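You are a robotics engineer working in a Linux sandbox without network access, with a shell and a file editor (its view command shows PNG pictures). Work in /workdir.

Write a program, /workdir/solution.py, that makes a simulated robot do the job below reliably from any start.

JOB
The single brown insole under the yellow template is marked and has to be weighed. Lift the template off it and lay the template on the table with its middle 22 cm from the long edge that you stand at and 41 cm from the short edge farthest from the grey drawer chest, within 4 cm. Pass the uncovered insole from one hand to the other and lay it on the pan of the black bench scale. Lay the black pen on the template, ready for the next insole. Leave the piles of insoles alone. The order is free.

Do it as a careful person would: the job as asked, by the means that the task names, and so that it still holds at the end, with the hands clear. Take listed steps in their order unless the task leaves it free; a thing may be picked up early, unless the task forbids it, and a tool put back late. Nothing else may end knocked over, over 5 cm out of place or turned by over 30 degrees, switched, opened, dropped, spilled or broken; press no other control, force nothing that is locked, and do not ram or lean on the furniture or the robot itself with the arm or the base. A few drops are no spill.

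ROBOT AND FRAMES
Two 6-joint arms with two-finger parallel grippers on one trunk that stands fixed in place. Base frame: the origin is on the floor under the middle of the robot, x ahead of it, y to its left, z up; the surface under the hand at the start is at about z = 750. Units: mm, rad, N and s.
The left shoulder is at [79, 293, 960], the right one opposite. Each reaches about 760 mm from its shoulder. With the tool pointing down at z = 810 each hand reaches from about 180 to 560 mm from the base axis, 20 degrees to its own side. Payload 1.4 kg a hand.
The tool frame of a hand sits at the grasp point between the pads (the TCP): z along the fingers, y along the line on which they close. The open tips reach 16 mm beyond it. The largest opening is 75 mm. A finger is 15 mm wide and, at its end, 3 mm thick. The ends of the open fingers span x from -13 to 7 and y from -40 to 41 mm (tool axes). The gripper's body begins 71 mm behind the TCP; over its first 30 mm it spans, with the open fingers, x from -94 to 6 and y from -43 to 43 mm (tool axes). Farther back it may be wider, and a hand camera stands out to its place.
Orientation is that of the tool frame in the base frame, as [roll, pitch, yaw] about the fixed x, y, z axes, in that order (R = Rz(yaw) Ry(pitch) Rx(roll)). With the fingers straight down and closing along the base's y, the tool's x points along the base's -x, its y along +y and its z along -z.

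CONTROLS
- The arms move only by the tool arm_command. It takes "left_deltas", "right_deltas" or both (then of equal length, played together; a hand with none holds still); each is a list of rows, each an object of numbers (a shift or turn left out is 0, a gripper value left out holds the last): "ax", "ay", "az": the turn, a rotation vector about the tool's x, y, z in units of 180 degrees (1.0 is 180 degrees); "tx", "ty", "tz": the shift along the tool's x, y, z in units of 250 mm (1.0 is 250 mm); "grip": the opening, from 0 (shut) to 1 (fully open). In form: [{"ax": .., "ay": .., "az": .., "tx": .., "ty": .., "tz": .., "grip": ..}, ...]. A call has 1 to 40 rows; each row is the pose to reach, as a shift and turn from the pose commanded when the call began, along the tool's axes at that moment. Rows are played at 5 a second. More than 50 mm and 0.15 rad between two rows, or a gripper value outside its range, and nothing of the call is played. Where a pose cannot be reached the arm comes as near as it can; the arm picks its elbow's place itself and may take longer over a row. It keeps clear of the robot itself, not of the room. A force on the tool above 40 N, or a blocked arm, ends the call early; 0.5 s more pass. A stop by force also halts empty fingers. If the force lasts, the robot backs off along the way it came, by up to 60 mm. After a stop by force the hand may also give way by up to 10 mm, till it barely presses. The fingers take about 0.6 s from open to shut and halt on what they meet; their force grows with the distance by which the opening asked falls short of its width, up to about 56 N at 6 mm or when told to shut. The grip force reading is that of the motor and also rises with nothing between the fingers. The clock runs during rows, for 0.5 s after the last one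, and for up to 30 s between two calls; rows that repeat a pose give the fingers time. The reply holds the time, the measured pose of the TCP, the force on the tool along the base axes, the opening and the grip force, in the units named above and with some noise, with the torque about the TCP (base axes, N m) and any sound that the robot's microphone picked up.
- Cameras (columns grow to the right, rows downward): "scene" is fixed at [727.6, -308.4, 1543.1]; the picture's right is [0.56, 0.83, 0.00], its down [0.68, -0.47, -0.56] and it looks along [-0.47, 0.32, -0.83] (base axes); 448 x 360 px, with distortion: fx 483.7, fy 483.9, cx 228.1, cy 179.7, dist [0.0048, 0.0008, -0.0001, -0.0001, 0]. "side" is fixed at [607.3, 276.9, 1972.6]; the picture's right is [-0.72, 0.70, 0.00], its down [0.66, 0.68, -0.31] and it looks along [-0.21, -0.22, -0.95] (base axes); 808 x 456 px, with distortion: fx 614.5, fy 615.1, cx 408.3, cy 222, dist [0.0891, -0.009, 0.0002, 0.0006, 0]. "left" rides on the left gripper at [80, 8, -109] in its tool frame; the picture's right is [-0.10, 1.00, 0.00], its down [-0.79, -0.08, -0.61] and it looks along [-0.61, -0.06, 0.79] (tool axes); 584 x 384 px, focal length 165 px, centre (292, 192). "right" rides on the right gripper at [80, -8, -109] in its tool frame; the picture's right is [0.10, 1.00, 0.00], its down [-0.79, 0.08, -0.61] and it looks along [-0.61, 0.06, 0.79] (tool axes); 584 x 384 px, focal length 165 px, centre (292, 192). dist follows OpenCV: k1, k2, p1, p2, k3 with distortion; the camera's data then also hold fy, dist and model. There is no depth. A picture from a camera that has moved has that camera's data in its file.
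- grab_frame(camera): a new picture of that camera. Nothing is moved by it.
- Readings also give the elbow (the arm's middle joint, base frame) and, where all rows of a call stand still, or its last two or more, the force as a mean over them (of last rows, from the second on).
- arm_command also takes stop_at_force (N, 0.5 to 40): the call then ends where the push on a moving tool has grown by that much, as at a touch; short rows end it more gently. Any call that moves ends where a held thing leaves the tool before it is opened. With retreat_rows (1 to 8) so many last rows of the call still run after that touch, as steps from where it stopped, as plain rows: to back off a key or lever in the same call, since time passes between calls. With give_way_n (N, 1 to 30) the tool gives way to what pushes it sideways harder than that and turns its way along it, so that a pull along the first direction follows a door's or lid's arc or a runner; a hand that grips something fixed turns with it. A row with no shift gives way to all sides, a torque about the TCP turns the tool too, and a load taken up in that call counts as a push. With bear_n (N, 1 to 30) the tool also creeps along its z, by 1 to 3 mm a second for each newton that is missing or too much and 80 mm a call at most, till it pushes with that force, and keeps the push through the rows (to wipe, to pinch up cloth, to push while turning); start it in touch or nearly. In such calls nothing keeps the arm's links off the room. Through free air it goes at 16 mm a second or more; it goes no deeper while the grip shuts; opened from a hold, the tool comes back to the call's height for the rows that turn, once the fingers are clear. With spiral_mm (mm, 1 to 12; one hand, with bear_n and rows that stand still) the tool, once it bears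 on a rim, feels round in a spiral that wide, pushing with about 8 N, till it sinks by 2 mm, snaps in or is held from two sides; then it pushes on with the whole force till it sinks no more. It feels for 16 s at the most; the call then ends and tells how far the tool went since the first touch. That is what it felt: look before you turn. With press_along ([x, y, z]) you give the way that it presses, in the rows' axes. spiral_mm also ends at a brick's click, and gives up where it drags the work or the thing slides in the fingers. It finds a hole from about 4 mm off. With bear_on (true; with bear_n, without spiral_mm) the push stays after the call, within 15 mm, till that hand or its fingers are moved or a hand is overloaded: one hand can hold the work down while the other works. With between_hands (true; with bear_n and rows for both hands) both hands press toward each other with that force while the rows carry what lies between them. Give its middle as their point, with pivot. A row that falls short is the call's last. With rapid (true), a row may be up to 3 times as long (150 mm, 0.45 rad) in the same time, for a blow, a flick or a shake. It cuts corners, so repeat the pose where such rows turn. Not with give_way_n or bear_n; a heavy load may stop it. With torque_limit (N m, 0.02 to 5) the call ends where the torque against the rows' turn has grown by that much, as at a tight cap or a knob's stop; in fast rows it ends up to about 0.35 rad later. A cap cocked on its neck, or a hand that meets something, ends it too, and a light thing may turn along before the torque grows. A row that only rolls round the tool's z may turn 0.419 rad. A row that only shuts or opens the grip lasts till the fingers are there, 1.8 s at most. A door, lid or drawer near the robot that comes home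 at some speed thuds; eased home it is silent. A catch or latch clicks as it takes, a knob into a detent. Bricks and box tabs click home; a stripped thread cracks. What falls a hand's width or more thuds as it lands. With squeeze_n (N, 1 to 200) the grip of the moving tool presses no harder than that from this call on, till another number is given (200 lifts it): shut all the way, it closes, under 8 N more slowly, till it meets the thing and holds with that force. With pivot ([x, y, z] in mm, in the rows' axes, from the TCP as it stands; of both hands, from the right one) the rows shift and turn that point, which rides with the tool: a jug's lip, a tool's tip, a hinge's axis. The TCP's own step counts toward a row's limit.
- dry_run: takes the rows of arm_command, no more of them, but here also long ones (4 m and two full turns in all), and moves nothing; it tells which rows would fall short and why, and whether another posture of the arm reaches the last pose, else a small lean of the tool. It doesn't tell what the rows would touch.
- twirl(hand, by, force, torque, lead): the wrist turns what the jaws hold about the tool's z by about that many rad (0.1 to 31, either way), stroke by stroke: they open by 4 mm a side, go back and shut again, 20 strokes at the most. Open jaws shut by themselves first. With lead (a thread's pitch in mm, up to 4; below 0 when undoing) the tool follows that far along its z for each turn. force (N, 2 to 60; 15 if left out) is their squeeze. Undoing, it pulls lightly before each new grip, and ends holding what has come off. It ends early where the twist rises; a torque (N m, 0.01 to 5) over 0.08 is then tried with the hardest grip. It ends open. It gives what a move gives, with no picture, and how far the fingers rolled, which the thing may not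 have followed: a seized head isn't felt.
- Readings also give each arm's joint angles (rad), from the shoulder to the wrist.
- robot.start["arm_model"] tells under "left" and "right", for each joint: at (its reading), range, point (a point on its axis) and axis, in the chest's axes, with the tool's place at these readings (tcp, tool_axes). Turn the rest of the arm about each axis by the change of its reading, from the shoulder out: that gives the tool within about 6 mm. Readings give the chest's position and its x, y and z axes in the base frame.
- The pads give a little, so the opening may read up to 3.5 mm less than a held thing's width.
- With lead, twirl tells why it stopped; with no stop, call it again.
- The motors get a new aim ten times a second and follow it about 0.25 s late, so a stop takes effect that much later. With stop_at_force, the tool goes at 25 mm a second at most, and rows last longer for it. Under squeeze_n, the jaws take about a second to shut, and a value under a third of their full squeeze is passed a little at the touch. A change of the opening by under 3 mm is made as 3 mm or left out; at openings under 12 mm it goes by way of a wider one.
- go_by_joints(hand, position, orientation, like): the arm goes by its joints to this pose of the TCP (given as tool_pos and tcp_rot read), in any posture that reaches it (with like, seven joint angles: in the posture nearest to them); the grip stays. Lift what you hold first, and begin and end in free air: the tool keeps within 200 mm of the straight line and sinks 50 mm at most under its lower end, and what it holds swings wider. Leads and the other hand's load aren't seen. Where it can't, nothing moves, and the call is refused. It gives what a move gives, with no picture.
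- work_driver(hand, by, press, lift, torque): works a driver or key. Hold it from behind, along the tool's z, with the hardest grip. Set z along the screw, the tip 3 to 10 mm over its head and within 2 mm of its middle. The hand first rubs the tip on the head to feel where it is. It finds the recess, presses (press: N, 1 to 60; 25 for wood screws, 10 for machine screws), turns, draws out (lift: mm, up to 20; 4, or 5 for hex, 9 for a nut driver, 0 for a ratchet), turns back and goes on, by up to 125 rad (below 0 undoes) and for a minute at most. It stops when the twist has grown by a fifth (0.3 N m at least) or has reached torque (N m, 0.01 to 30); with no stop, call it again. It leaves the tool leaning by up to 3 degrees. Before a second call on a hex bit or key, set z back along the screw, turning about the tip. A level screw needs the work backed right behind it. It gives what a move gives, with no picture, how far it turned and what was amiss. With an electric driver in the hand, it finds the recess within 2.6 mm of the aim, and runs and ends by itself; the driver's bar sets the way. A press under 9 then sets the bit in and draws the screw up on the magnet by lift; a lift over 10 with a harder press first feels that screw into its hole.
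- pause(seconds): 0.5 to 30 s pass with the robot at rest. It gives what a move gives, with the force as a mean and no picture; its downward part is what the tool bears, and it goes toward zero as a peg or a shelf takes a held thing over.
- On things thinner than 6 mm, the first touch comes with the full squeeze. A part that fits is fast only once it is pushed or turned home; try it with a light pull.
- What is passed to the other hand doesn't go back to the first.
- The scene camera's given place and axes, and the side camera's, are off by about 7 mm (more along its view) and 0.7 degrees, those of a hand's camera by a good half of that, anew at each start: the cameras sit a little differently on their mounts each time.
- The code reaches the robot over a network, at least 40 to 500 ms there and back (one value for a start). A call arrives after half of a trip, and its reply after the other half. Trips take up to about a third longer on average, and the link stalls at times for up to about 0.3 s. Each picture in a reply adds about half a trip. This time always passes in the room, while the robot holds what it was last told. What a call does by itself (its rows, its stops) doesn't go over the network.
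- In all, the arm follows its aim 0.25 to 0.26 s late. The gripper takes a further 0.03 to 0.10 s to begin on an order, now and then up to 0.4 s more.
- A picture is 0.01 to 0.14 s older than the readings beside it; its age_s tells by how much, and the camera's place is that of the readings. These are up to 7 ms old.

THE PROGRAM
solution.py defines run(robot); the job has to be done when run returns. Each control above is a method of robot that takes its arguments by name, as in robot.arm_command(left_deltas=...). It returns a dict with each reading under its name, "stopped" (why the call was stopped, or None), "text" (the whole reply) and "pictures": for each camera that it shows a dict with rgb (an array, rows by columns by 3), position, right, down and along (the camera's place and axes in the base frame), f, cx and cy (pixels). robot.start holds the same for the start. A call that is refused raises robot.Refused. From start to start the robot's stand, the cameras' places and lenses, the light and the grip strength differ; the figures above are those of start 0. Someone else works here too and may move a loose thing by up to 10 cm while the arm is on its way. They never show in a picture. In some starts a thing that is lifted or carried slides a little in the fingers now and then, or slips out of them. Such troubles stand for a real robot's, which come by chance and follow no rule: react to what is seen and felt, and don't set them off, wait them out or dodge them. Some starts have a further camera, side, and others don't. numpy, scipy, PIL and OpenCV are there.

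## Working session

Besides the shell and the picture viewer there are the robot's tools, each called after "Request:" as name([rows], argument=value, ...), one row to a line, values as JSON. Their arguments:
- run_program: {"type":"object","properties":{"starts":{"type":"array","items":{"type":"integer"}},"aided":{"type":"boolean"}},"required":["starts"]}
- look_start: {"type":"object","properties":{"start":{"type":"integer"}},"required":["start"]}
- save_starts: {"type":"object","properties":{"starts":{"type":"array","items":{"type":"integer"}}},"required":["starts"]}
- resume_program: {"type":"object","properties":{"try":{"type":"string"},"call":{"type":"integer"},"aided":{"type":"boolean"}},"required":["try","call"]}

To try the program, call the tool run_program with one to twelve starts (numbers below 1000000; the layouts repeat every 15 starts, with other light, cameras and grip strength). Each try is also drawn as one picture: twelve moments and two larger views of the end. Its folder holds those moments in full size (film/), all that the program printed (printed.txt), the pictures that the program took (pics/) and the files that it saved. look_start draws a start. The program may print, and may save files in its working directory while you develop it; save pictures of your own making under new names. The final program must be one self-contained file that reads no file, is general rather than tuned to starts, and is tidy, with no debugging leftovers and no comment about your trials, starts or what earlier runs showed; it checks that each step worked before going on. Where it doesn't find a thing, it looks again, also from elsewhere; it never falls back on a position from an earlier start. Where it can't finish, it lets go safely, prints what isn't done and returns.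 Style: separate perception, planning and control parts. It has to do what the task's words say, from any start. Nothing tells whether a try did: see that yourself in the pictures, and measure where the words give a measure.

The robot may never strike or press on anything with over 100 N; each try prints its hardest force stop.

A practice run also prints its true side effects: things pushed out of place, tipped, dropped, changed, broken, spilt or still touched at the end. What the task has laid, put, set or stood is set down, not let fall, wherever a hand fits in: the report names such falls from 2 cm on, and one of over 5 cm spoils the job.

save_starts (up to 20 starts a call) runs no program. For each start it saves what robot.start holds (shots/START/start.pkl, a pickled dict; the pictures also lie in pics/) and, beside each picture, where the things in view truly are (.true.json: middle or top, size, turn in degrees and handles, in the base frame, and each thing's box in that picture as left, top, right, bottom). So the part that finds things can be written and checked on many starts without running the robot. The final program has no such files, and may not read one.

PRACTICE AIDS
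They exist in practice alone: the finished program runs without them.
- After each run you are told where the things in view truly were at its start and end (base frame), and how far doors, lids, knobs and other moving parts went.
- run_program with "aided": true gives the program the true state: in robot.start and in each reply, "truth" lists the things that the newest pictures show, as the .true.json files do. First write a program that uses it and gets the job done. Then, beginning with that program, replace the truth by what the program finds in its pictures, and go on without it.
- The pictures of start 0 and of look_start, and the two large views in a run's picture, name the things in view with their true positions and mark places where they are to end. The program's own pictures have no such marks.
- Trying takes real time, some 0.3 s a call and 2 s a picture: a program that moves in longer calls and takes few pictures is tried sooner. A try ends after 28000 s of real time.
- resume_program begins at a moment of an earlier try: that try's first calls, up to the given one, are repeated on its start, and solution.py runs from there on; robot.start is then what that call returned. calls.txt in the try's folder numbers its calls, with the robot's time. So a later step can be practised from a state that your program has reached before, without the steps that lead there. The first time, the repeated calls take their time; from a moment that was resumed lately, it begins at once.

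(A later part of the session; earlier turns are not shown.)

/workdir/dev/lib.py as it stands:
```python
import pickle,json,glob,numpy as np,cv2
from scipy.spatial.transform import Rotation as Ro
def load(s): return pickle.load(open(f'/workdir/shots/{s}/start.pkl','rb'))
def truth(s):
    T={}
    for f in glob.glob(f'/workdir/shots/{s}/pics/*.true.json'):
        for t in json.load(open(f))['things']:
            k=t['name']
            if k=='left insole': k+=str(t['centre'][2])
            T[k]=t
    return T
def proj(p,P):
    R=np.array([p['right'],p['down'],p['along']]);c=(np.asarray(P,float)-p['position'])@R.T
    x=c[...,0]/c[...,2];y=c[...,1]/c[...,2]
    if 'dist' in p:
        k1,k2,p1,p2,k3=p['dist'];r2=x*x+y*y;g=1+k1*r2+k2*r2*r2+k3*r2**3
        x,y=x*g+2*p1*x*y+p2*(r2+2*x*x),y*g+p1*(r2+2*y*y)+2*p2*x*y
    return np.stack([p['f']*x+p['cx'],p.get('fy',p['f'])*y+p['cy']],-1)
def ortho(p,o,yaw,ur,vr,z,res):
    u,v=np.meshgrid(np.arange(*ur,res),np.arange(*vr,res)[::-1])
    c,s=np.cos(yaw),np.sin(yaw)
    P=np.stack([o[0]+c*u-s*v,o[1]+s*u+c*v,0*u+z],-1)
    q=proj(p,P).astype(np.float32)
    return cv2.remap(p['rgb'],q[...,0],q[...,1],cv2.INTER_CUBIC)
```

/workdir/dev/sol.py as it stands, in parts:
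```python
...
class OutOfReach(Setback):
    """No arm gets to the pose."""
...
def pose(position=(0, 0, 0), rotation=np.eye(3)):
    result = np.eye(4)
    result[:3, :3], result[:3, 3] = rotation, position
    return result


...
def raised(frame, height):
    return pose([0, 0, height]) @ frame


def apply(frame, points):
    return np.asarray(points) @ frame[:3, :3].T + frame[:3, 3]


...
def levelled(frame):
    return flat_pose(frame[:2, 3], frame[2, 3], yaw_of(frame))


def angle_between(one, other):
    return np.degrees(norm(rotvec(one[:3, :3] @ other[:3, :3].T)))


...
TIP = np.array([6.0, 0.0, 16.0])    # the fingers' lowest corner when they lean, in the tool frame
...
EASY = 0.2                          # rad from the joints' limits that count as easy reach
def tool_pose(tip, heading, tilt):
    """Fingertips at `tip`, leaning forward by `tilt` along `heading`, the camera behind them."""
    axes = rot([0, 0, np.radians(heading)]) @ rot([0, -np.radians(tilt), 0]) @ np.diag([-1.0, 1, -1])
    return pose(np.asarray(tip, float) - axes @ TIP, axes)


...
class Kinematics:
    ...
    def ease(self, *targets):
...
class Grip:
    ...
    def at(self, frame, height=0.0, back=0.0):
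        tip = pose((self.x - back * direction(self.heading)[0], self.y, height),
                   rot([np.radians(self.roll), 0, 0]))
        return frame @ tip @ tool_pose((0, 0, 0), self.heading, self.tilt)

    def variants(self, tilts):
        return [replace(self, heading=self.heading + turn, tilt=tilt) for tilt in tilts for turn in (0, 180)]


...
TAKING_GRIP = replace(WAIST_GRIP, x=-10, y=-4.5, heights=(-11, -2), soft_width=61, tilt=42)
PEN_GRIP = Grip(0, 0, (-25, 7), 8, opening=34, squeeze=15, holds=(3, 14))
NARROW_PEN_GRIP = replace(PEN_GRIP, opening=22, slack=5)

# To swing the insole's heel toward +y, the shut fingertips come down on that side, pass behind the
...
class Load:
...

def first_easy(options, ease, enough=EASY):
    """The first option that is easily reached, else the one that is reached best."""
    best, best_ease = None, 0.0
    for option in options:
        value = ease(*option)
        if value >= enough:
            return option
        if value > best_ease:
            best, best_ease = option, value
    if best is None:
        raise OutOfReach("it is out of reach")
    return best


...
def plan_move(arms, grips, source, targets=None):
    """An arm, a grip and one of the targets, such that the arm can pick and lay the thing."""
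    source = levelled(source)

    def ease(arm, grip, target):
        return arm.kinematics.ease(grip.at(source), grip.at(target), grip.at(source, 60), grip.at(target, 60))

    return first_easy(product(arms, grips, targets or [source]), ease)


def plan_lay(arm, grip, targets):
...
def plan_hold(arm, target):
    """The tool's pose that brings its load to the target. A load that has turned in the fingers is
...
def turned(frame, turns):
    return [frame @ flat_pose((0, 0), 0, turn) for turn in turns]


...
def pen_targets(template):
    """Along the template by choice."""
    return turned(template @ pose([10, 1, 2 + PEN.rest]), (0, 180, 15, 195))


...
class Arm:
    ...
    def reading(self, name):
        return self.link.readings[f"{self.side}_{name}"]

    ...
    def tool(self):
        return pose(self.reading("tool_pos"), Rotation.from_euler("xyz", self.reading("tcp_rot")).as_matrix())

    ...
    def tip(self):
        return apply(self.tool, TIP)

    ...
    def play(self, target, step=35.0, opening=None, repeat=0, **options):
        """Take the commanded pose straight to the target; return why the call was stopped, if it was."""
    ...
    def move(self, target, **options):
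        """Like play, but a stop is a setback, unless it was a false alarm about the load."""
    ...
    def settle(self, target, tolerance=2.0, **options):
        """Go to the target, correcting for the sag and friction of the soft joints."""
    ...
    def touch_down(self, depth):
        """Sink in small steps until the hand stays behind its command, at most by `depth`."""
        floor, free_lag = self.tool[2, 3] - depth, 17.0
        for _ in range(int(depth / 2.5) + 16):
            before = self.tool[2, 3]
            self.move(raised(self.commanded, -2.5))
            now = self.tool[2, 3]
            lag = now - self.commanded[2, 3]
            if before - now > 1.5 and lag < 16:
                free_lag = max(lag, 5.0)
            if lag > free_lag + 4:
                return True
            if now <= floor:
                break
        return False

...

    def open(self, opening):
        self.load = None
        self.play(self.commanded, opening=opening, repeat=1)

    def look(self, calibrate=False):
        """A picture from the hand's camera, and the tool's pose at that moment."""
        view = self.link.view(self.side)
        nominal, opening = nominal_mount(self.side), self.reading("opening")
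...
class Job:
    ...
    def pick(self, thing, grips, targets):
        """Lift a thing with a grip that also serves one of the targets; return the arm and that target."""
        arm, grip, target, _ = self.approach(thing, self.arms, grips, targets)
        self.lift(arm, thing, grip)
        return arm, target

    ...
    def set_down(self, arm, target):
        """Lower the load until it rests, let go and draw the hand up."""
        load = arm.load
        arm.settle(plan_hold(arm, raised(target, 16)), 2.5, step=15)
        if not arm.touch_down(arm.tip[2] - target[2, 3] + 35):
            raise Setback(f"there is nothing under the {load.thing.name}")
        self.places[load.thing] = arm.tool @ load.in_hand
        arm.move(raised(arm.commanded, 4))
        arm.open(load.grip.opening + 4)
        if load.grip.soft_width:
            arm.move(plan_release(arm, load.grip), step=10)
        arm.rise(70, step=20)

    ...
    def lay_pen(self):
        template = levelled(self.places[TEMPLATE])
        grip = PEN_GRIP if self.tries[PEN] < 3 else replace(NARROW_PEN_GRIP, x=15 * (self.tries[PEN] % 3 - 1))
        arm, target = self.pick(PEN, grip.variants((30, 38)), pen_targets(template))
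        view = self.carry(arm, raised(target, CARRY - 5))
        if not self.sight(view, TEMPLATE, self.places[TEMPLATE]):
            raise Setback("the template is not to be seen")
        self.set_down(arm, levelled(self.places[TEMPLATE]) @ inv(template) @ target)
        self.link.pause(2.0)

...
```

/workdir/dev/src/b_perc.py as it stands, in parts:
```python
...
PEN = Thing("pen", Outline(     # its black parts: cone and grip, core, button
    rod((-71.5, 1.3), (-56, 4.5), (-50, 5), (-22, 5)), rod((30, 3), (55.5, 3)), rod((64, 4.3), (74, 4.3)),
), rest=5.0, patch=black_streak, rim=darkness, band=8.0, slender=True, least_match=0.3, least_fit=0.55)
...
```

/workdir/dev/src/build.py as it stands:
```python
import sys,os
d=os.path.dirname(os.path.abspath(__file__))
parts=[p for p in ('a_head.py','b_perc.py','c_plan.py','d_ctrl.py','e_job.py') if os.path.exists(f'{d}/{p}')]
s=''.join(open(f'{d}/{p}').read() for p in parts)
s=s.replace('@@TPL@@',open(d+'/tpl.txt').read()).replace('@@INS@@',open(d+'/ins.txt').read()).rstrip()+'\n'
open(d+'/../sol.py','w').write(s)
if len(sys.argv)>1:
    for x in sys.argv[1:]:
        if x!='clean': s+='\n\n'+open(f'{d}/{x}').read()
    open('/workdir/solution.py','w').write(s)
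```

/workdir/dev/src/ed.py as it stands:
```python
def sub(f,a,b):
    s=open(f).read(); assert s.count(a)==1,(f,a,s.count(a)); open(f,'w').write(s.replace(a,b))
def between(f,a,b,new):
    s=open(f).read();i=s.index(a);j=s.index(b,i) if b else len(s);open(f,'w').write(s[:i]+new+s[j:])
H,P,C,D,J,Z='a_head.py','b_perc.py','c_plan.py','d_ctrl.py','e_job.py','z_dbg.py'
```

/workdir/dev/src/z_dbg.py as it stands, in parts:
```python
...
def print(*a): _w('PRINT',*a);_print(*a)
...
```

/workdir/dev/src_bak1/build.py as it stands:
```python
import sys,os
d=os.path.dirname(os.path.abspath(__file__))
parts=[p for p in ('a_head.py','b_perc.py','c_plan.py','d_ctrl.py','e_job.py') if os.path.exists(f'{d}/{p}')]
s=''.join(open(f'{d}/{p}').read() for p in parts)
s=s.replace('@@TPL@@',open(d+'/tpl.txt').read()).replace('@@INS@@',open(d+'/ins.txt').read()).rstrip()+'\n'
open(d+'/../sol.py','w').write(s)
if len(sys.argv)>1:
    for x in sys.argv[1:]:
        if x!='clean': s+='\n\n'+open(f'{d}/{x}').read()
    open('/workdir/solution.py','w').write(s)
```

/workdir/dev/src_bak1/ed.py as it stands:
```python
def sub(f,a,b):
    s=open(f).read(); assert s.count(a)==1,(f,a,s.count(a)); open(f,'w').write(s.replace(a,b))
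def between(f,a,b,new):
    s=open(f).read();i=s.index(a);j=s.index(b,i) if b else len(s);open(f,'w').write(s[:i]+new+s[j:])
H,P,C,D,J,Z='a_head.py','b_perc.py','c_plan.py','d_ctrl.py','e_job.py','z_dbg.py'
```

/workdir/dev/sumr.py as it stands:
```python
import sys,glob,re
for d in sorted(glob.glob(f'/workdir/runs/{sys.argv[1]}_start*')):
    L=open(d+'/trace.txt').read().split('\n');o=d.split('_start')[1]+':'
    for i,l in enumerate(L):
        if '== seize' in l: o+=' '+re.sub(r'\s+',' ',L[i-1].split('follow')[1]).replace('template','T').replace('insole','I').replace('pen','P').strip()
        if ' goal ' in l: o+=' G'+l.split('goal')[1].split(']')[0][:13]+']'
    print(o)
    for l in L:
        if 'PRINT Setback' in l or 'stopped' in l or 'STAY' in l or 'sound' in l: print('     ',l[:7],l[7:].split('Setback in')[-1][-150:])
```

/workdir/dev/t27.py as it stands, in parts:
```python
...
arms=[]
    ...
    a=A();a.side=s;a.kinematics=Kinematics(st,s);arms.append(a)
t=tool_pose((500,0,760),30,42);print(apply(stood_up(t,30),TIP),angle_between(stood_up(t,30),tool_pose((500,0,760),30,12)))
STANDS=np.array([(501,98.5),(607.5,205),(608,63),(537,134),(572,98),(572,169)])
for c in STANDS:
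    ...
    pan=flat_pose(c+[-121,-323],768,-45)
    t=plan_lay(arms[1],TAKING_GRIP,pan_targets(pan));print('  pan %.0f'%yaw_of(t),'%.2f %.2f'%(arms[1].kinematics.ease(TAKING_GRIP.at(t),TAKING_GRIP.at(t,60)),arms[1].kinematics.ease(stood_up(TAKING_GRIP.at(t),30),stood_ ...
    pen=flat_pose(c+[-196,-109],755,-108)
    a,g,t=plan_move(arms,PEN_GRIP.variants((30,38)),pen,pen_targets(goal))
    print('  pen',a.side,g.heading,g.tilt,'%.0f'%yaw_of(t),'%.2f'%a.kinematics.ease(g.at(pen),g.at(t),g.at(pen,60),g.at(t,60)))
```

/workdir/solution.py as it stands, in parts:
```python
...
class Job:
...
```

```bash
cd /workdir/dev/src; cp -r ../src ../src_bak2; cat > /tmp/e.py <<'E'
from ed import *
sub(D,'''        """Sink in small steps until the hand stays behind its command, at most by `depth`."""
        floor, free_lag = self.tool[2, 3] - depth, 17.0
        for _ in range(int(depth / 2.5) + 16):
            before = self.tool[2, 3]
            self.move(raised(self.commanded, -2.5))
''','''        """Sink plumb in small steps until the hand stays behind its command, at most by `depth`."""
        plumb, floor, free_lag = self.tip[:2], self.tool[2, 3] - depth, 17.0
        for _ in range(int(depth / 2.5) + 16):
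            before = self.tool[2, 3]
            self.move(pose([*np.clip(0.5 * (plumb - self.tip[:2]), -1, 1), -2.5]) @ self.commanded)
''')
sub(D,'''    def open(self, opening):
        self.load = None
        self.play(self.commanded, opening=opening, repeat=1)
''','''    def open(self, opening):
        """Let go by a few millimetres first, so that a round thing comes to rest between the fingers."""
        if self.load is not None:
            self.load = None
            self.play(self.commanded, opening=self.reading("opening") + 6, repeat=4)
        self.play(self.commanded, opening=opening, repeat=1)
''')
sub(J,'arm.settle(plan_hold(arm, raised(target, 16)), 2.5, step=15)','arm.settle(plan_hold(arm, raised(target, 25)), 2.0, step=15)')
sub(C,'''    def ease(arm, grip, target):
        return arm.kinematics.ease(grip.at(source), grip.at(target), grip.at(source, 60), grip.at(target, 60))

    return first_easy(product(arms, grips, targets or [source]), ease)
''','''    def ease(target, arm, grip):
        return arm.kinematics.ease(grip.at(source), grip.at(target), grip.at(source, 60), grip.at(target, 60))

    target, arm, grip = first_easy(product(targets or [source], arms, grips), ease)
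    return arm, grip, target
''')
sub(C,'''    """Along the template by choice."""
    return turned(template @ pose([10, 1, 2 + PEN.rest]), (0, 180, 15, 195))
''','''    """Along the template by choice, and toward its toe, where it is wide and flat."""
    return turned(template @ pose([20, 1, 2 + PEN.rest]), (0, 180, 12, 192))


def pen_grips(tries):
    """By its middle, else nearer the hand for more reach; narrower and elsewhere after failed tries."""
    grip = PEN_GRIP if tries < 3 else replace(PEN_GRIP, x=15 * (tries % 3 - 1), opening=22, slack=5)
    return grip.variants((30, 38)) + [replace(grip, x=-18, tilt=44), replace(grip, x=18, heading=180, tilt=44)]
''')
sub(C,'NARROW_PEN_GRIP = replace(PEN_GRIP, opening=22, slack=5)\n','')
sub(J,'''        grip = PEN_GRIP if self.tries[PEN] < 3 else replace(NARROW_PEN_GRIP, x=15 * (self.tries[PEN] % 3 - 1))
        arm, target = self.pick(PEN, grip.variants((30, 38)), pen_targets(template))
''','''        arm, target = self.pick(PEN, pen_grips(self.tries[PEN]), pen_targets(template))
''')
E
PYTHONPATH=. python3 /tmp/e.py; python3 build.py; cd ..; python3 - <<'E'
s=open('t27.py').read()
s=s.replace("t=tool_pose((500,0,760),30,42);print(apply(stood_up(t,30),TIP),angle_between(stood_up(t,30),tool_pose((500,0,760),30,12)))\n","")
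s=s.replace("'%.2f %.2f'%(arms[1].kinematics.ease(TAKING_GRIP.at(t),TAKING_GRIP.at(t,60)),arms[1].kinematics.ease(stood_up(TAKING_GRIP.at(t),30),stood_up(TAKING_GRIP.at(t,70),30)))","'%.2f'%arms[1].kinematics.ease(TAKING_GRIP.at(t),TAKING_GRIP.at(t,60))")
s=s.replace("PEN_GRIP.variants((30,38))","pen_grips(1)").replace("print('  pen',a.side,","print('  pen',a.side,g.x,")
open('t27.py','w').write(s)
E
python3 t27.py
```

```text
[501.   98.5]
  tpl left -23 0.0 35 -45 0.51
  heel 0.76
  handover [438.2  35.2] [-62.8 -63.3] -90 0.61 0.50
  pan -135 0.50
  pen left 0 0.0 30 -45 0.32
[607.5 205. ]
  tpl left -23 0.0 35 -45 0.40
  heel 0.55
  handover [479.9 100.9] [-127.6 -104.1] -100 0.36 0.36
  pan -135 0.65
  pen left 0 0.0 38 -45 0.32
[608.  63.]
  tpl left -23 0.0 42 -45 0.29
  heel 0.53
  handover [509.8 -35.7] [-98.2 -98.7] -90 0.41 0.38
  pan -135 0.68
  pen left -18 0.0 44 -45 0.21
[537. 134.]
  tpl left -23 0.0 35 -45 0.49
  heel 0.70
  handover [474.2  70.7] [-62.8 -63.3] -90 0.54 0.37
  pan -135 0.66
  pen left 0 0.0 30 -45 0.29
[572.  98.]
  tpl left -23 0.0 35 -45 0.36
  heel 0.62
  handover [479.8  29.2] [-92.2 -68.8] -100 0.41 0.47
  pan -135 0.75
  pen left 0 0.0 38 -45 0.24
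[572. 169.]
  tpl left -23 0.0 35 -45 0.46
  heel 0.63
  handover [479.8 100.2] [-92.2 -68.8] -100 0.37 0.36
  pan -135 0.74
  pen left 0 0.0 30 -45 0.24
```

```bash
cd /workdir/dev/src; python3 build.py z_dbg.py; tail -3 /workdir/solution.py
```

```text
    except Exception: _print(_tb.format_exc()[-900:])
    finally:
        open('trace.txt','w').write('\n'.join(_TXT)+'\n');_pk.dump((_LOG,_PICS),open('log.pkl','wb'))
```

Request:
run_program(starts=[2,1088,122,4,1,0], aided=true)

```text
start 2: the program ran to its end; ended at 312 s after 228 calls; force stops 0; side effects: none; picture: runs/037_start2/film.png
truly, at the start (base frame, mm): left marking template middle [608.0, 63.0, 759.0], turned -45.0 degrees; table marking spot top [587.0, -120.0, 750.0], turned -135.0 degrees; right insole middle [616.0, 64.0, 756.0], turned -45.0 degrees; bench scale pan top [486.0, -260.0, 768.0], turned -135.0 degrees; pen middle [412.0, -47.0, 755.0], turned -108.0 degrees; bench scale tare button middle [374.0, -226.0, 769.0], slid to -0.0 (shut 0.0, open 2.0); bench scale middle [474.0, -247.0, 759.0], turned -135.0 degrees; marked left insole middle [379.0, -514.0, 805.0], turned 136.0 degrees; marked left insole middle [379.0, -524.0, 818.0], turned 132.0 degrees; marked left insole middle [394.0, -502.0, 768.0], turned 137.0 degrees; marked left insole middle [389.0, -517.0, 793.0], turned 136.0 degrees; marked left insole middle [381.0, -531.0, 824.0], turned 131.0 degrees; marked left insole middle [385.0, -528.0, 812.0], turned 132.0 degrees; marked left insole middle [391.0, -522.0, 799.0], turned 135.0 degrees; marked left insole middle [398.0, -521.0, 787.0], turned 138.0 degrees; marked left insole middle [400.0, -517.0, 775.0], turned 136.0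 degrees
truly, at the end (base frame, mm): left marking template middle [585.0, -89.0, 755.0], turned -47.0 degrees; table marking spot top [587.0, -120.0, 750.0], turned -135.0 degrees; right insole middle [477.0, -262.0, 773.0], turned -136.0 degrees; bench scale pan top [486.0, -260.0, 768.0], turned -135.0 degrees; pen middle [603.0, -101.0, 764.0], turned 145.0 degrees; marked left insole middle [381.0, -531.0, 824.0], turned 131.0 degrees; marked left insole middle [379.0, -524.0, 818.0], turned 132.0 degrees; marked left insole middle [379.0, -514.0, 805.0], turned 136.0 degrees; marked left insole middle [385.0, -528.0, 812.0], turned 132.0 degrees; marked left insole middle [391.0, -522.0, 799.0], turned 135.0 degrees; marked left insole middle [389.0, -517.0, 793.0], turned 136.0 degrees; marked left insole middle [398.0, -521.0, 787.0], turned 138.0 degrees; marked left insole middle [394.0, -502.0, 768.0], turned 137.0 degrees; marked left insole middle [406.0, -520.0, 781.0], turned 138.0 degrees; marked left insole middle [400.0, -517.0, 775.0], turned 136.0 degrees; marked left insole middle [406.0, -512.0, 761.0], turned 142.0 degrees
truly, parts that move: bench scale tare button slides from 0 (shut) to 2 (open) mm: -0 at the start, -0 to -0 on the way, -0 at the end
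Done: laying the template at its place on the table
Done: passing the insole from hand to hand onto the scale
Done: laying the pen on the template

start 1088: the program ran to its end; ended at 260 s after 229 calls; force stops 0; side effects: none; picture: runs/037_start1088/film.png
truly, at the start (base frame, mm): left marking template middle [607.0, 63.0, 759.0], turned -45.0 degrees; table marking spot top [587.0, -120.0, 750.0], turned -135.0 degrees; right insole middle [616.0, 64.0, 756.0], turned -45.0 degrees; bench scale pan top [487.0, -260.0, 768.0], turned -135.0 degrees; pen middle [412.0, -47.0, 755.0], turned -108.0 degrees; bench scale tare button middle [374.0, -225.0, 769.0], slid to -0.0 (shut 0.0, open 2.0); bench scale middle [474.0, -247.0, 759.0], turned -135.0 degrees; marked left insole middle [379.0, -514.0, 805.0], turned 136.0 degrees; marked left insole middle [379.0, -524.0, 818.0], turned 132.0 degrees; marked left insole middle [381.0, -531.0, 824.0], turned 131.0 degrees; marked left insole middle [385.0, -528.0, 812.0], turned 132.0 degrees; marked left insole middle [389.0, -517.0, 793.0], turned 136.0 degrees; marked left insole middle [395.0, -502.0, 768.0], turned 137.0 degrees; marked left insole middle [391.0, -522.0, 799.0], turned 135.0 degrees; marked left insole middle [398.0, -521.0, 787.0], turned 138.0 degrees; marked left insole middle [400.0, -517.0, 775.0], turned 136.0 degrees
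truly, at the end (base frame, mm): left marking template middle [572.0, -98.0, 755.0], turned -45.0 degrees; table marking spot top [587.0, -120.0, 750.0], turned -135.0 degrees; right insole middle [488.0, -265.0, 773.0], turned -135.0 degrees; bench scale pan top [486.0, -261.0, 768.0], turned -135.0 degrees; pen middle [584.0, -112.0, 764.0], turned -43.0 degrees; marked left insole middle [379.0, -524.0, 818.0], turned 132.0 degrees; marked left insole middle [381.0, -531.0, 824.0], turned 131.0 degrees; marked left insole middle [379.0, -514.0, 805.0], turned 136.0 degrees; marked left insole middle [385.0, -528.0, 812.0], turned 132.0 degrees; marked left insole middle [391.0, -522.0, 799.0], turned 135.0 degrees; marked left insole middle [389.0, -517.0, 793.0], turned 136.0 degrees; marked left insole middle [398.0, -521.0, 787.0], turned 138.0 degrees; marked left insole middle [395.0, -502.0, 768.0], turned 137.0 degrees; marked left insole middle [406.0, -520.0, 781.0], turned 138.0 degrees; marked left insole middle [400.0, -517.0, 775.0], turned 136.0 degrees; bench scale tare button middle [374.0, -226.0, 769.0], slid to -0.0 (shut 0.0, open 2.0)
truly, parts that move: bench scale tare button slides from 0 (shut) to 2 (open) mm: -0 at the start, -0 to -0 on the way, -0 at the end
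Done: laying the template at its place on the table
Done: passing the insole from hand to hand onto the scale
Done: laying the pen on the template

start 122: the program ran to its end; ended at 256 s after 229 calls; force stops 0; side effects: none; picture: runs/037_start122/film.png
truly, at the start (base frame, mm): left marking template middle [608.0, 63.0, 759.0], turned -45.0 degrees; table marking spot top [587.0, -120.0, 750.0], turned -135.0 degrees; right insole middle [616.0, 64.0, 756.0], turned -45.0 degrees; bench scale pan top [486.0, -260.0, 768.0], turned -135.0 degrees; pen middle [412.0, -47.0, 755.0], turned -108.0 degrees; bench scale tare button middle [374.0, -226.0, 769.0], slid to -0.0 (shut 0.0, open 2.0); bench scale middle [474.0, -247.0, 759.0], turned -135.0 degrees; paper slip middle [647.0, -308.0, 751.0], its own corners [[638.0, -264.0, 750.0], [603.0, -299.0, 750.0], [655.0, -351.0, 750.0], [691.0, -316.0, 750.0]], 100% lying open; marked left insole middle [379.0, -514.0, 805.0], turned 136.0 degrees; marked left insole middle [394.0, -502.0, 768.0], turned 137.0 degrees; marked left insole middle [379.0, -524.0, 818.0], turned 132.0 degrees; marked left insole middle [389.0, -517.0, 793.0], turned 136.0 degrees; marked left insole middle [381.0, -531.0, 824.0], turned 131.0 degrees; marked left insole middle [385.0, -528.0, 812.0], turned 132.0 degrees; marked left insole middle [391.0, -522.0, 799.0], turned 135.0 degrees; marked left insole middle [398.0, -521.0, 787.0], turned 138.0 degrees
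truly, at the end (base frame, mm): left marking template middle [581.0, -86.0, 755.0], turned -46.0 degrees; table marking spot top [587.0, -120.0, 750.0], turned -135.0 degrees; right insole middle [475.0, -254.0, 773.0], turned -130.0 degrees; bench scale pan top [486.0, -260.0, 768.0], turned -135.0 degrees; pen middle [594.0, -93.0, 764.0], turned 146.0 degrees; marked left insole middle [381.0, -531.0, 824.0], turned 131.0 degrees; marked left insole middle [379.0, -524.0, 818.0], turned 132.0 degrees; marked left insole middle [379.0, -514.0, 805.0], turned 136.0 degrees; marked left insole middle [385.0, -528.0, 812.0], turned 132.0 degrees; marked left insole middle [391.0, -522.0, 799.0], turned 135.0 degrees; marked left insole middle [389.0, -517.0, 793.0], turned 136.0 degrees; marked left insole middle [398.0, -521.0, 787.0], turned 138.0 degrees; marked left insole middle [394.0, -502.0, 768.0], turned 137.0 degrees; marked left insole middle [406.0, -520.0, 781.0], turned 138.0 degrees; marked left insole middle [400.0, -517.0, 775.0], turned 136.0 degrees; marked left insole middle [406.0, -512.0, 761.0], turned 142.0 degrees
truly, parts that move: bench scale tare button slides from 0 (shut) to 2 (open) mm: -0 at the start, -0 to -0 on the way, -0 at the end
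Done: laying the template at its place on the table
Done: passing the insole from hand to hand onto the scale
Done: laying the pen on the template

start 4: the program ran to its end; ended at 307 s after 218 calls; force stops 0; side effects: none; picture: runs/037_start4/film.png
truly, at the start (base frame, mm): left marking template middle [572.0, 98.0, 759.0], turned -45.0 degrees; table marking spot top [552.0, -85.0, 750.0], turned -135.0 degrees; right insole middle [580.0, 99.0, 756.0], turned -45.0 degrees; bench scale pan top [451.0, -225.0, 768.0], turned -135.0 degrees; pen middle [376.0, -11.0, 755.0], turned -108.0 degrees; bench scale tare button middle [339.0, -190.0, 769.0], slid to -0.0 (shut 0.0, open 2.0); bench scale middle [438.0, -212.0, 759.0], turned -135.0 degrees; paper slip middle [612.0, -272.0, 751.0], its own corners [[603.0, -228.0, 750.0], [568.0, -264.0, 750.0], [620.0, -316.0, 750.0], [655.0, -281.0, 750.0]], 100% lying open; marked left insole middle [344.0, -479.0, 805.0], turned 136.0 degrees; wedge insole middle [706.0, -194.0, 812.0], turned -147.0 degrees; wedge insole middle [713.0, -206.0, 835.0], turned -148.0 degrees; marked left insole middle [359.0, -467.0, 768.0], turned 137.0 degrees; wedge insole middle [702.0, -182.0, 790.0], turned -145.0 degrees; marked left insole middle [344.0, -489.0, 818.0], turned 132.0 degrees; wedge insole middle [715.0, -217.0, 842.0], turned -148.0 degrees; wedge insole middle [713.0, -209.0, 828.0], turned -145.0 degrees
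truly, at the end (base frame, mm): left marking template middle [543.0, -50.0, 755.0], turned -45.0 degrees; table marking spot top [552.0, -85.0, 750.0], turned -135.0 degrees; right insole middle [452.0, -224.0, 773.0], turned -136.0 degrees; bench scale pan top [451.0, -225.0, 768.0], turned -135.0 degrees; pen middle [561.0, -68.0, 764.0], turned -45.0 degrees; marked left insole middle [346.0, -495.0, 824.0], turned 131.0 degrees; marked left insole middle [344.0, -489.0, 818.0], turned 132.0 degrees; marked left insole middle [344.0, -479.0, 805.0], turned 136.0 degrees; marked left insole middle [349.0, -492.0, 812.0], turned 132.0 degrees; marked left insole middle [356.0, -487.0, 799.0], turned 135.0 degrees; marked left insole middle [354.0, -482.0, 793.0], turned 136.0 degrees; marked left insole middle [362.0, -486.0, 787.0], turned 138.0 degrees; marked left insole middle [370.0, -485.0, 781.0], turned 138.0 degrees; marked left insole middle [359.0, -467.0, 768.0], turned 137.0 degrees; marked left insole middle [365.0, -482.0, 775.0], turned 136.0 degrees; marked left insole middle [371.0, -476.0, 761.0], turned 142.0 degrees
truly, parts that move: bench scale tare button slides from 0 (shut) to 2 (open) mm: -0 at the start, -0 to -0 on the way, -0 at the end
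Done: laying the template at its place on the table
Done: passing the insole from hand to hand onto the scale
Done: laying the pen on the template

start 1: the program ran to its end; ended at 276 s after 226 calls; force stops 0; side effects: none; picture: runs/037_start1/film.png
truly, at the start (base frame, mm): left marking template middle [607.0, 205.0, 759.0], turned -45.0 degrees; table marking spot top [587.0, 21.0, 750.0], turned -135.0 degrees; right insole middle [616.0, 206.0, 756.0], turned -45.0 degrees; bench scale pan top [487.0, -119.0, 768.0], turned -135.0 degrees; pen middle [412.0, 95.0, 755.0], turned -108.0 degrees; bench scale tare button middle [374.0, -84.0, 769.0], slid to -0.0 (shut 0.0, open 2.0); bench scale middle [474.0, -106.0, 759.0], turned -135.0 degrees; marked left insole middle [379.0, -373.0, 805.0], turned 136.0 degrees; marked left insole middle [379.0, -383.0, 818.0], turned 132.0 degrees; marked left insole middle [381.0, -389.0, 824.0], turned 131.0 degrees; marked left insole middle [385.0, -386.0, 812.0], turned 132.0 degrees; marked left insole middle [389.0, -376.0, 793.0], turned 136.0 degrees; marked left insole middle [391.0, -381.0, 799.0], turned 135.0 degrees; marked left insole middle [395.0, -361.0, 768.0], turned 137.0 degrees; marked left insole middle [398.0, -380.0, 787.0], turned 138.0 degrees; marked left insole middle [400.0, -376.0, 775.0], turned 136.0 degrees
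truly, at the end (base frame, mm): left marking template middle [584.0, 55.0, 755.0], turned -47.0 degrees; table marking spot top [587.0, 21.0, 750.0], turned -135.0 degrees; right insole middle [482.0, -129.0, 773.0], turned -135.0 degrees; bench scale pan top [487.0, -119.0, 768.0], turned -135.0 degrees; pen middle [599.0, 38.0, 764.0], turned -46.0 degrees; marked left insole middle [381.0, -389.0, 824.0], turned 131.0 degrees; marked left insole middle [379.0, -383.0, 818.0], turned 132.0 degrees; marked left insole middle [385.0, -386.0, 812.0], turned 132.0 degrees; marked left insole middle [379.0, -373.0, 805.0], turned 136.0 degrees; marked left insole middle [391.0, -381.0, 799.0], turned 135.0 degrees; marked left insole middle [389.0, -376.0, 793.0], turned 136.0 degrees; marked left insole middle [398.0, -380.0, 787.0], turned 138.0 degrees; marked left insole middle [406.0, -379.0, 781.0], turned 138.0 degrees; marked left insole middle [400.0, -376.0, 775.0], turned 136.0 degrees; marked left insole middle [395.0, -361.0, 768.0], turned 137.0 degrees; marked left insole middle [406.0, -370.0, 761.0], turned 142.0 degrees
truly, parts that move: bench scale tare button slides from 0 (shut) to 2 (open) mm: -0 at the start, -0 to -0 on the way, -0 at the end
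Done: laying the template at its place on the table
Done: passing the insole from hand to hand onto the scale
Done: laying the pen on the template

start 0: the program ran to its end; ended at 213 s after 210 calls; force stops 0; side effects: none; picture: runs/037_start0/film.png
truly, at the start (base frame, mm): left marking template middle [501.0, 98.0, 759.0], turned -45.0 degrees; table marking spot top [481.0, -85.0, 750.0], turned -135.0 degrees; right insole middle [510.0, 99.0, 756.0], turned -45.0 degrees; bench scale pan top [380.0, -225.0, 768.0], turned -135.0 degrees; pen middle [305.0, -11.0, 755.0], turned -108.0 degrees; bench scale tare button middle [268.0, -190.0, 769.0], slid to -0.0 (shut 0.0, open 2.0); left insole middle [611.0, 197.0, 791.0], turned -45.0 degrees; left insole middle [608.0, 202.0, 785.0], turned -45.0 degrees; bench scale middle [368.0, -212.0, 759.0], turned -135.0 degrees; left insole middle [619.0, 214.0, 780.0], turned -47.0 degrees; left insole middle [624.0, 230.0, 774.0], turned -49.0 degrees; left insole middle [629.0, 243.0, 767.0], turned -51.0 degrees; left insole middle [633.0, 253.0, 761.0], turned -51.0 degrees; left insole middle [636.0, 262.0, 755.0], turned -52.0 degrees; paper slip middle [541.0, -272.0, 751.0], its own corners [[532.0, -228.0, 750.0], [497.0, -264.0, 750.0], [549.0, -316.0, 750.0], [585.0, -281.0, 750.0]], 100% lying open; marked left insole middle [273.0, -479.0, 805.0], turned 136.0 degrees
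truly, at the end (base frame, mm): left marking template middle [462.0, -51.0, 755.0], turned -45.0 degrees; table marking spot top [481.0, -85.0, 750.0], turned -135.0 degrees; right insole middle [376.0, -227.0, 773.0], turned -136.0 degrees; bench scale pan top [380.0, -225.0, 768.0], turned -135.0 degrees; pen middle [486.0, -63.0, 764.0], turned -45.0 degrees; marked left insole middle [275.0, -495.0, 824.0], turned 131.0 degrees; marked left insole middle [273.0, -489.0, 818.0], turned 132.0 degrees; marked left insole middle [279.0, -492.0, 812.0], turned 132.0 degrees; marked left insole middle [273.0, -479.0, 805.0], turned 136.0 degrees; marked left insole middle [285.0, -487.0, 799.0], turned 135.0 degrees; marked left insole middle [283.0, -482.0, 793.0], turned 136.0 degrees; marked left insole middle [292.0, -486.0, 787.0], turned 138.0 degrees; marked left insole middle [300.0, -485.0, 781.0], turned 138.0 degrees; marked left insole middle [294.0, -482.0, 775.0], turned 136.0 degrees; marked left insole middle [288.0, -467.0, 768.0], turned 137.0 degrees; marked left insole middle [300.0, -476.0, 761.0], turned 142.0 degrees
truly, parts that move: bench scale tare button slides from 0 (shut) to 2 (open) mm: -0 at the start, -0 to -0 on the way, -0 at the end
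Done: laying the template at its place on the table
Done: passing the insole from hand to hand onto the scale
Done: laying the pen on the template
```

```bash
cd /workdir/dev; python3 t30.py 037; python3 sumr.py 037; f=../runs/037_start2/trace.txt; n=$(grep -n "== check_pen" $f | head -1 | cut -d: -f1); sed -n "$((n-34)),$((n))p" $f | cut -c1-120; grep " plan " $f
```

```text
037_start0 ['left', '0', '0.0', '30'] skew 0 inhand [ 0.1 -0.2 -7.3] tip in T 23 1 7 lag 10 |  0.60 [30.  8.] 0; 0.37 [-56
037_start1 ['left', '0', '0.0', '38'] skew 0 inhand [-1.7 -0.1 -7.8] tip in T 20 0 4 lag 9 |  0.65 [24. -2.] 0; 0.45 [-58
037_start1088 ['left', '-18', '0.0', '44'] skew 0 inhand [-19.3   1.   -2.9] tip in T 3 2 9 lag 14 |  0.63 [24. -2.] 0; 0.46 [-58
037_start122 ['right', '0', '180.0', '38'] skew 12 inhand [ 2.3 -1.4 -2.2] tip in T 19 7 10 lag 10 |  0.60 [14.  4.] -168; 0.34 [
037_start2 ['right', '18', '180', '44'] skew 12 inhand [21.2 -0.6 -7.2] tip in T 1 3 6 lag 11 |  0.60 [22.  4.] -168;
037_start4 ['left', '0', '0.0', '38'] skew 0 inhand [-1.8 -0.1 -9. ] tip in T 20 1 6 lag 9 |  0.67 [30. -2.] 0; 0.47 [-58
0: G [466.1 -48.4] T [-23.3 1.8 1.6] I [-80. -0.2 -3.8] I [-11.5 -4.9 -6. ] P [ 2.7 -0.6 -8.8]
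1: G [580.3  57.7] T [-22.8 2.5 1.6] I [-81.5 -1.8 -3.4] I [-10.4 -6. -5.9] P [ 1.7 -0.9 -8.1]
1088: G [574.5 -89.4] T [-21.7 1.9 3.7] I [-81.8 -2.6 -1.7] I [-7. -3.5 -8.3] P [-15.8 -2.9 -3.1]
122: G [577.7 -84.6] T [-19.1 4.1 2.9] I [-80.4 -1.6 -2.6] I [-12. -4.8 -6.2] P [ 1.9 -2.5 -2.1]
2: G [583.3 -86.3] T [-20.2 2.8 2.9] I [-80.3 -2.3 -2.1] I [-8.3 -4.9 -8.8] P [21.6 -1.1 -7.1]
4: G [540.7 -48.5] T [-23.7 1.8 1.2] I [-81.7 -2. -4.3] I [-11.5 -3.8 -5.8] P [ 0.5 -2.5 -9.3]
 247.6  follow pen [21.6 -1.1 -7.1]
 247.6 == seize
 251.5     mv r [398.6 -69.8 744.9] err [-3.5  4.4 10.4] F [-3.1 -2.9  7.7] o 8.8 14.5   
 253.4     mv r [395.1 -72.4 777.6] err [-3.4 -2.5 -5.2] F [ 0.  -0.1 -2.9] o 8.8 14.7   
 254.5     mv r [398.1 -69.1 781.8] err [-3.8 -1.9 -6.3] F [-2.  -0.2 -3.2] o 8.8 14.4   
 254.5   fit 44 pen 0.33 w1.00 [403.5 -49.1 789.7] [  -1.7    0.7 -106.7]
 254.5   fit 44 pen 0.00 w1.00 [404.5 -48.5 782.5] [  -1.7  -16.5 -106. ]
 254.5   fit 44 pen 0.31 w1.00 [383.5 -69.3 803.1] [ -1.7  17.8 -88.8]
 254.5  load pen [21.2 -0.6 -7.2] [0.4 0.9 0.1] 8.8 14.4
 254.5 == carry
 259.2     mv r [585.8 -92.9 798.1] err [-1.3 -0.2  4.7] F [-9.9 -7.3  1.1] o 8.8 14.3   
 260.3     mv r [585.  -93.8 790.1] err [0.3 0.9 7.7] F [-2.8 -2.8  0.9] o 8.8 14.8   
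 260.3   fit 45 pen 0.55 w1.00 [ 573.1 -113.1  808.4] [ -0.4   1.5 132.5]
 260.3   fit 45 pen 0.00 w1.00 [ 602.6 -106.8  791.1] [ -0.2 -17.  146.5]
 260.3   fit 45 pen 0.00 w1.00 [ 599.1 -104.4  803.6] [ -0.2  17.4 146.6]
 260.3  load pen [21.2 -0.6 -7.2] [0.4 0.9 0.1] 8.8 14.8
 260.3   search 45 template 0.55 [569.9 -87.5] -45;
 260.3   fit 45 template 0.91 w1.00 [582.8 -95.4 747.6] [ -3.3   0.7 -46. ]
 260.3 == set_down
 262.3     mv r [581.9 -96.1 772.8] err [2.1 1.5 8.1] F [0.7 0.7 0.2] o 8.8 14.1   
 263.4     mv r [580.8 -96.4 770.1] err [1.  1.2 7.9] F [-0.8  0.3  0.5] o 8.8 14.6   
 264.4     mv r [579.5 -96.9 764.7] err [-0.8  0.7  5. ] F [-2.1 -2.1  1.9] o 8.8 14.0   
 265.4     mv r [580.1 -96.8 761.5] err [-1.2  0.4  4.3] F [-4.3 -1.9  1.7] o 8.8 14.4   
 266.5     mv r [580.2 -96.9 758.5] err [-2.  -0.   3.8] F [-4.8 -4.3  0.7] o 8.8 14.1   
 267.5     mv r [580.8 -96.2 755.1] err [-2.2  0.3  2.9] F [-4.1 -4.2  1.6] o 8.8 14.1   
 268.6     mv r [581.8 -96.2 754.1] err [-1.8  0.2  4.4] F [-4.3 -2.   1.2] o 8.8 14.4   
 269.6     mv r [583.3 -95.6 754. ] err [-0.4  0.8  6.8] F [-4.7 -4.2  1.8] o 8.8 14.1   
 270.6     mv r [585.4 -94.5 753.6] err [2.2 2.1 8.8] F [-6.4 -3.6  3.8] o 8.6 14.4   
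 271.7     mv r [585.8 -93.8 753.6] err [ 3.5  3.6 11.3] F [5.8 3.6 1.6] o 8.6 13.9   
 271.7 touch True [585.8 -93.8 753.6]
 272.8     mv r [585.5 -93.  753.1] err [3.2 4.3 6.8] F [-2.2 -2.3  2.5] o 8.6 13.6   
 274.9     mv r [584.7 -95.  751.8] err [2.5 2.4 5.5] F [ 1.2  2.2 -0.1] o 14.5 0.1   
 276.3     mv r [583.7 -95.9 750.2] err [1.6 1.5 4. ] F [1.6 1.4 0.7] o 37.6 0.0   
 278.1     mv r [580.8 -97.9 810.4] err [-2.7 -1.8 -9.8] F [-1.8 -1.  -2.6] o 37.6 0.0   
 280.9 == check_pen
  21.6 plan left -23 0.0 42 [583.3 -86.3 758. ] [  0.    0.  -44.5]
  92.1 plan left -80 0.0 42 [614.7  58.9 751.5] [  0.   0. -44.]
 212.2 plan right 18 180 44 [ 600.6 -107.1  761.3] [  0.    0.  146.5]
 222.5 plan right 18 180 44 [ 600.6 -107.1  761.3] [  0.    0.  146.5]
```

```bash
cd /workdir/dev/src; cat > /tmp/e.py <<'E'
from ed import *
sub(C,'''def first_easy(options, ease, enough=EASY):
    """The first option that is easily reached, else the one that is reached best."""
    best, best_ease = None, 0.0
''','''def first_easy(options, ease, enough=EASY, least=0.0):
    """The first option that is easily reached, else the one that is reached best."""
    best, best_ease = None, least
''')
sub(C,'''    """An arm, a grip and one of the targets, such that the arm can pick and lay the thing."""
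    source = levelled(source)

    def ease(target, arm, grip):
        return arm.kinematics.ease(grip.at(source), grip.at(target), grip.at(source, 60), grip.at(target, 60))

    target, arm, grip = first_easy(product(targets or [source], arms, grips), ease)
    return arm, grip, target
''','''    """An arm, a grip and the first of the targets such that the arm can pick and lay the thing."""
    source = levelled(source)

    def ease(arm, grip, target):
        return arm.kinematics.ease(grip.at(source), grip.at(target), grip.at(source, 60), grip.at(target, 60))

    for least, target in product((EASY / 2, 0.0), targets or [source]):
        with suppress(OutOfReach):
            return first_easy(product(arms, grips, [target]), ease, least=least)
    raise OutOfReach("it is out of reach")
''')
sub(C,'''    """Along the template by choice, and toward its toe, where it is wide and flat."""
    return turned(template @ pose([20, 1, 2 + PEN.rest]), (0, 180, 12, 192))
''','''    """Along the template by choice, else across its forefoot, where it is wide and flat."""
    return (turned(template @ pose([20, 1, 2 + PEN.rest]), (0, 180))
            + turned(template @ pose([55, 1, PEN.rest]), (45, 225, 90, 270, -45, 135)))
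''')
E
PYTHONPATH=. python3 /tmp/e.py; python3 build.py; cd ..; time python3 t27.py
```

```text
[501.   98.5]
  tpl left -23 0.0 35 -45 0.51
  heel 0.76
  handover [438.2  35.2] [-62.8 -63.3] -90 0.61 0.50
  pan -135 0.50
  pen left 0 0.0 30 -45 0.32
[607.5 205. ]
  tpl left -23 0.0 35 -45 0.40
  heel 0.55
  handover [479.9 100.9] [-127.6 -104.1] -100 0.36 0.36
  pan -135 0.65
  pen left 0 0.0 38 -45 0.32
[608.  63.]
  tpl left -23 0.0 42 -45 0.29
  heel 0.53
  handover [509.8 -35.7] [-98.2 -98.7] -90 0.41 0.38
  pan -135 0.68
  pen left -18 0.0 44 -45 0.21
[537. 134.]
  tpl left -23 0.0 35 -45 0.49
  heel 0.70
  handover [474.2  70.7] [-62.8 -63.3] -90 0.54 0.37
  pan -135 0.66
  pen left 0 0.0 30 -45 0.29
[572.  98.]
  tpl left -23 0.0 35 -45 0.36
  heel 0.62
  handover [479.8  29.2] [-92.2 -68.8] -100 0.41 0.47
  pan -135 0.75
  pen left 0 0.0 38 -45 0.24
[572. 169.]
  tpl left -23 0.0 35 -45 0.46
  heel 0.63
  handover [479.8 100.2] [-92.2 -68.8] -100 0.37 0.36
  pan -135 0.74
  pen left 0 0.0 30 -45 0.24
real	0m0.826s
user	0m0.940s
sys	0m0.046s
```

```bash
cd /workdir/dev/src; cat > x_noside.py <<'E'
_init0=Job.__init__
def _init(self,robot):
    _init0(self,robot);self.fixed_cameras=['scene']
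Job.__init__=_init
E
cat build.py; python3 build.py z_dbg.py x_noside.py; tail -5 /workdir/solution.py
```

```text
import sys,os
d=os.path.dirname(os.path.abspath(__file__))
parts=[p for p in ('a_head.py','b_perc.py','c_plan.py','d_ctrl.py','e_job.py') if os.path.exists(f'{d}/{p}')]
s=''.join(open(f'{d}/{p}').read() for p in parts)
s=s.replace('@@TPL@@',open(d+'/tpl.txt').read()).replace('@@INS@@',open(d+'/ins.txt').read()).rstrip()+'\n'
open(d+'/../sol.py','w').write(s)
if len(sys.argv)>1:
    for x in sys.argv[1:]:
        if x!='clean': s+='\n\n'+open(f'{d}/{x}').read()
    open('/workdir/solution.py','w').write(s)

_init0=Job.__init__
def _init(self,robot):
    _init0(self,robot);self.fixed_cameras=['scene']
Job.__init__=_init
```

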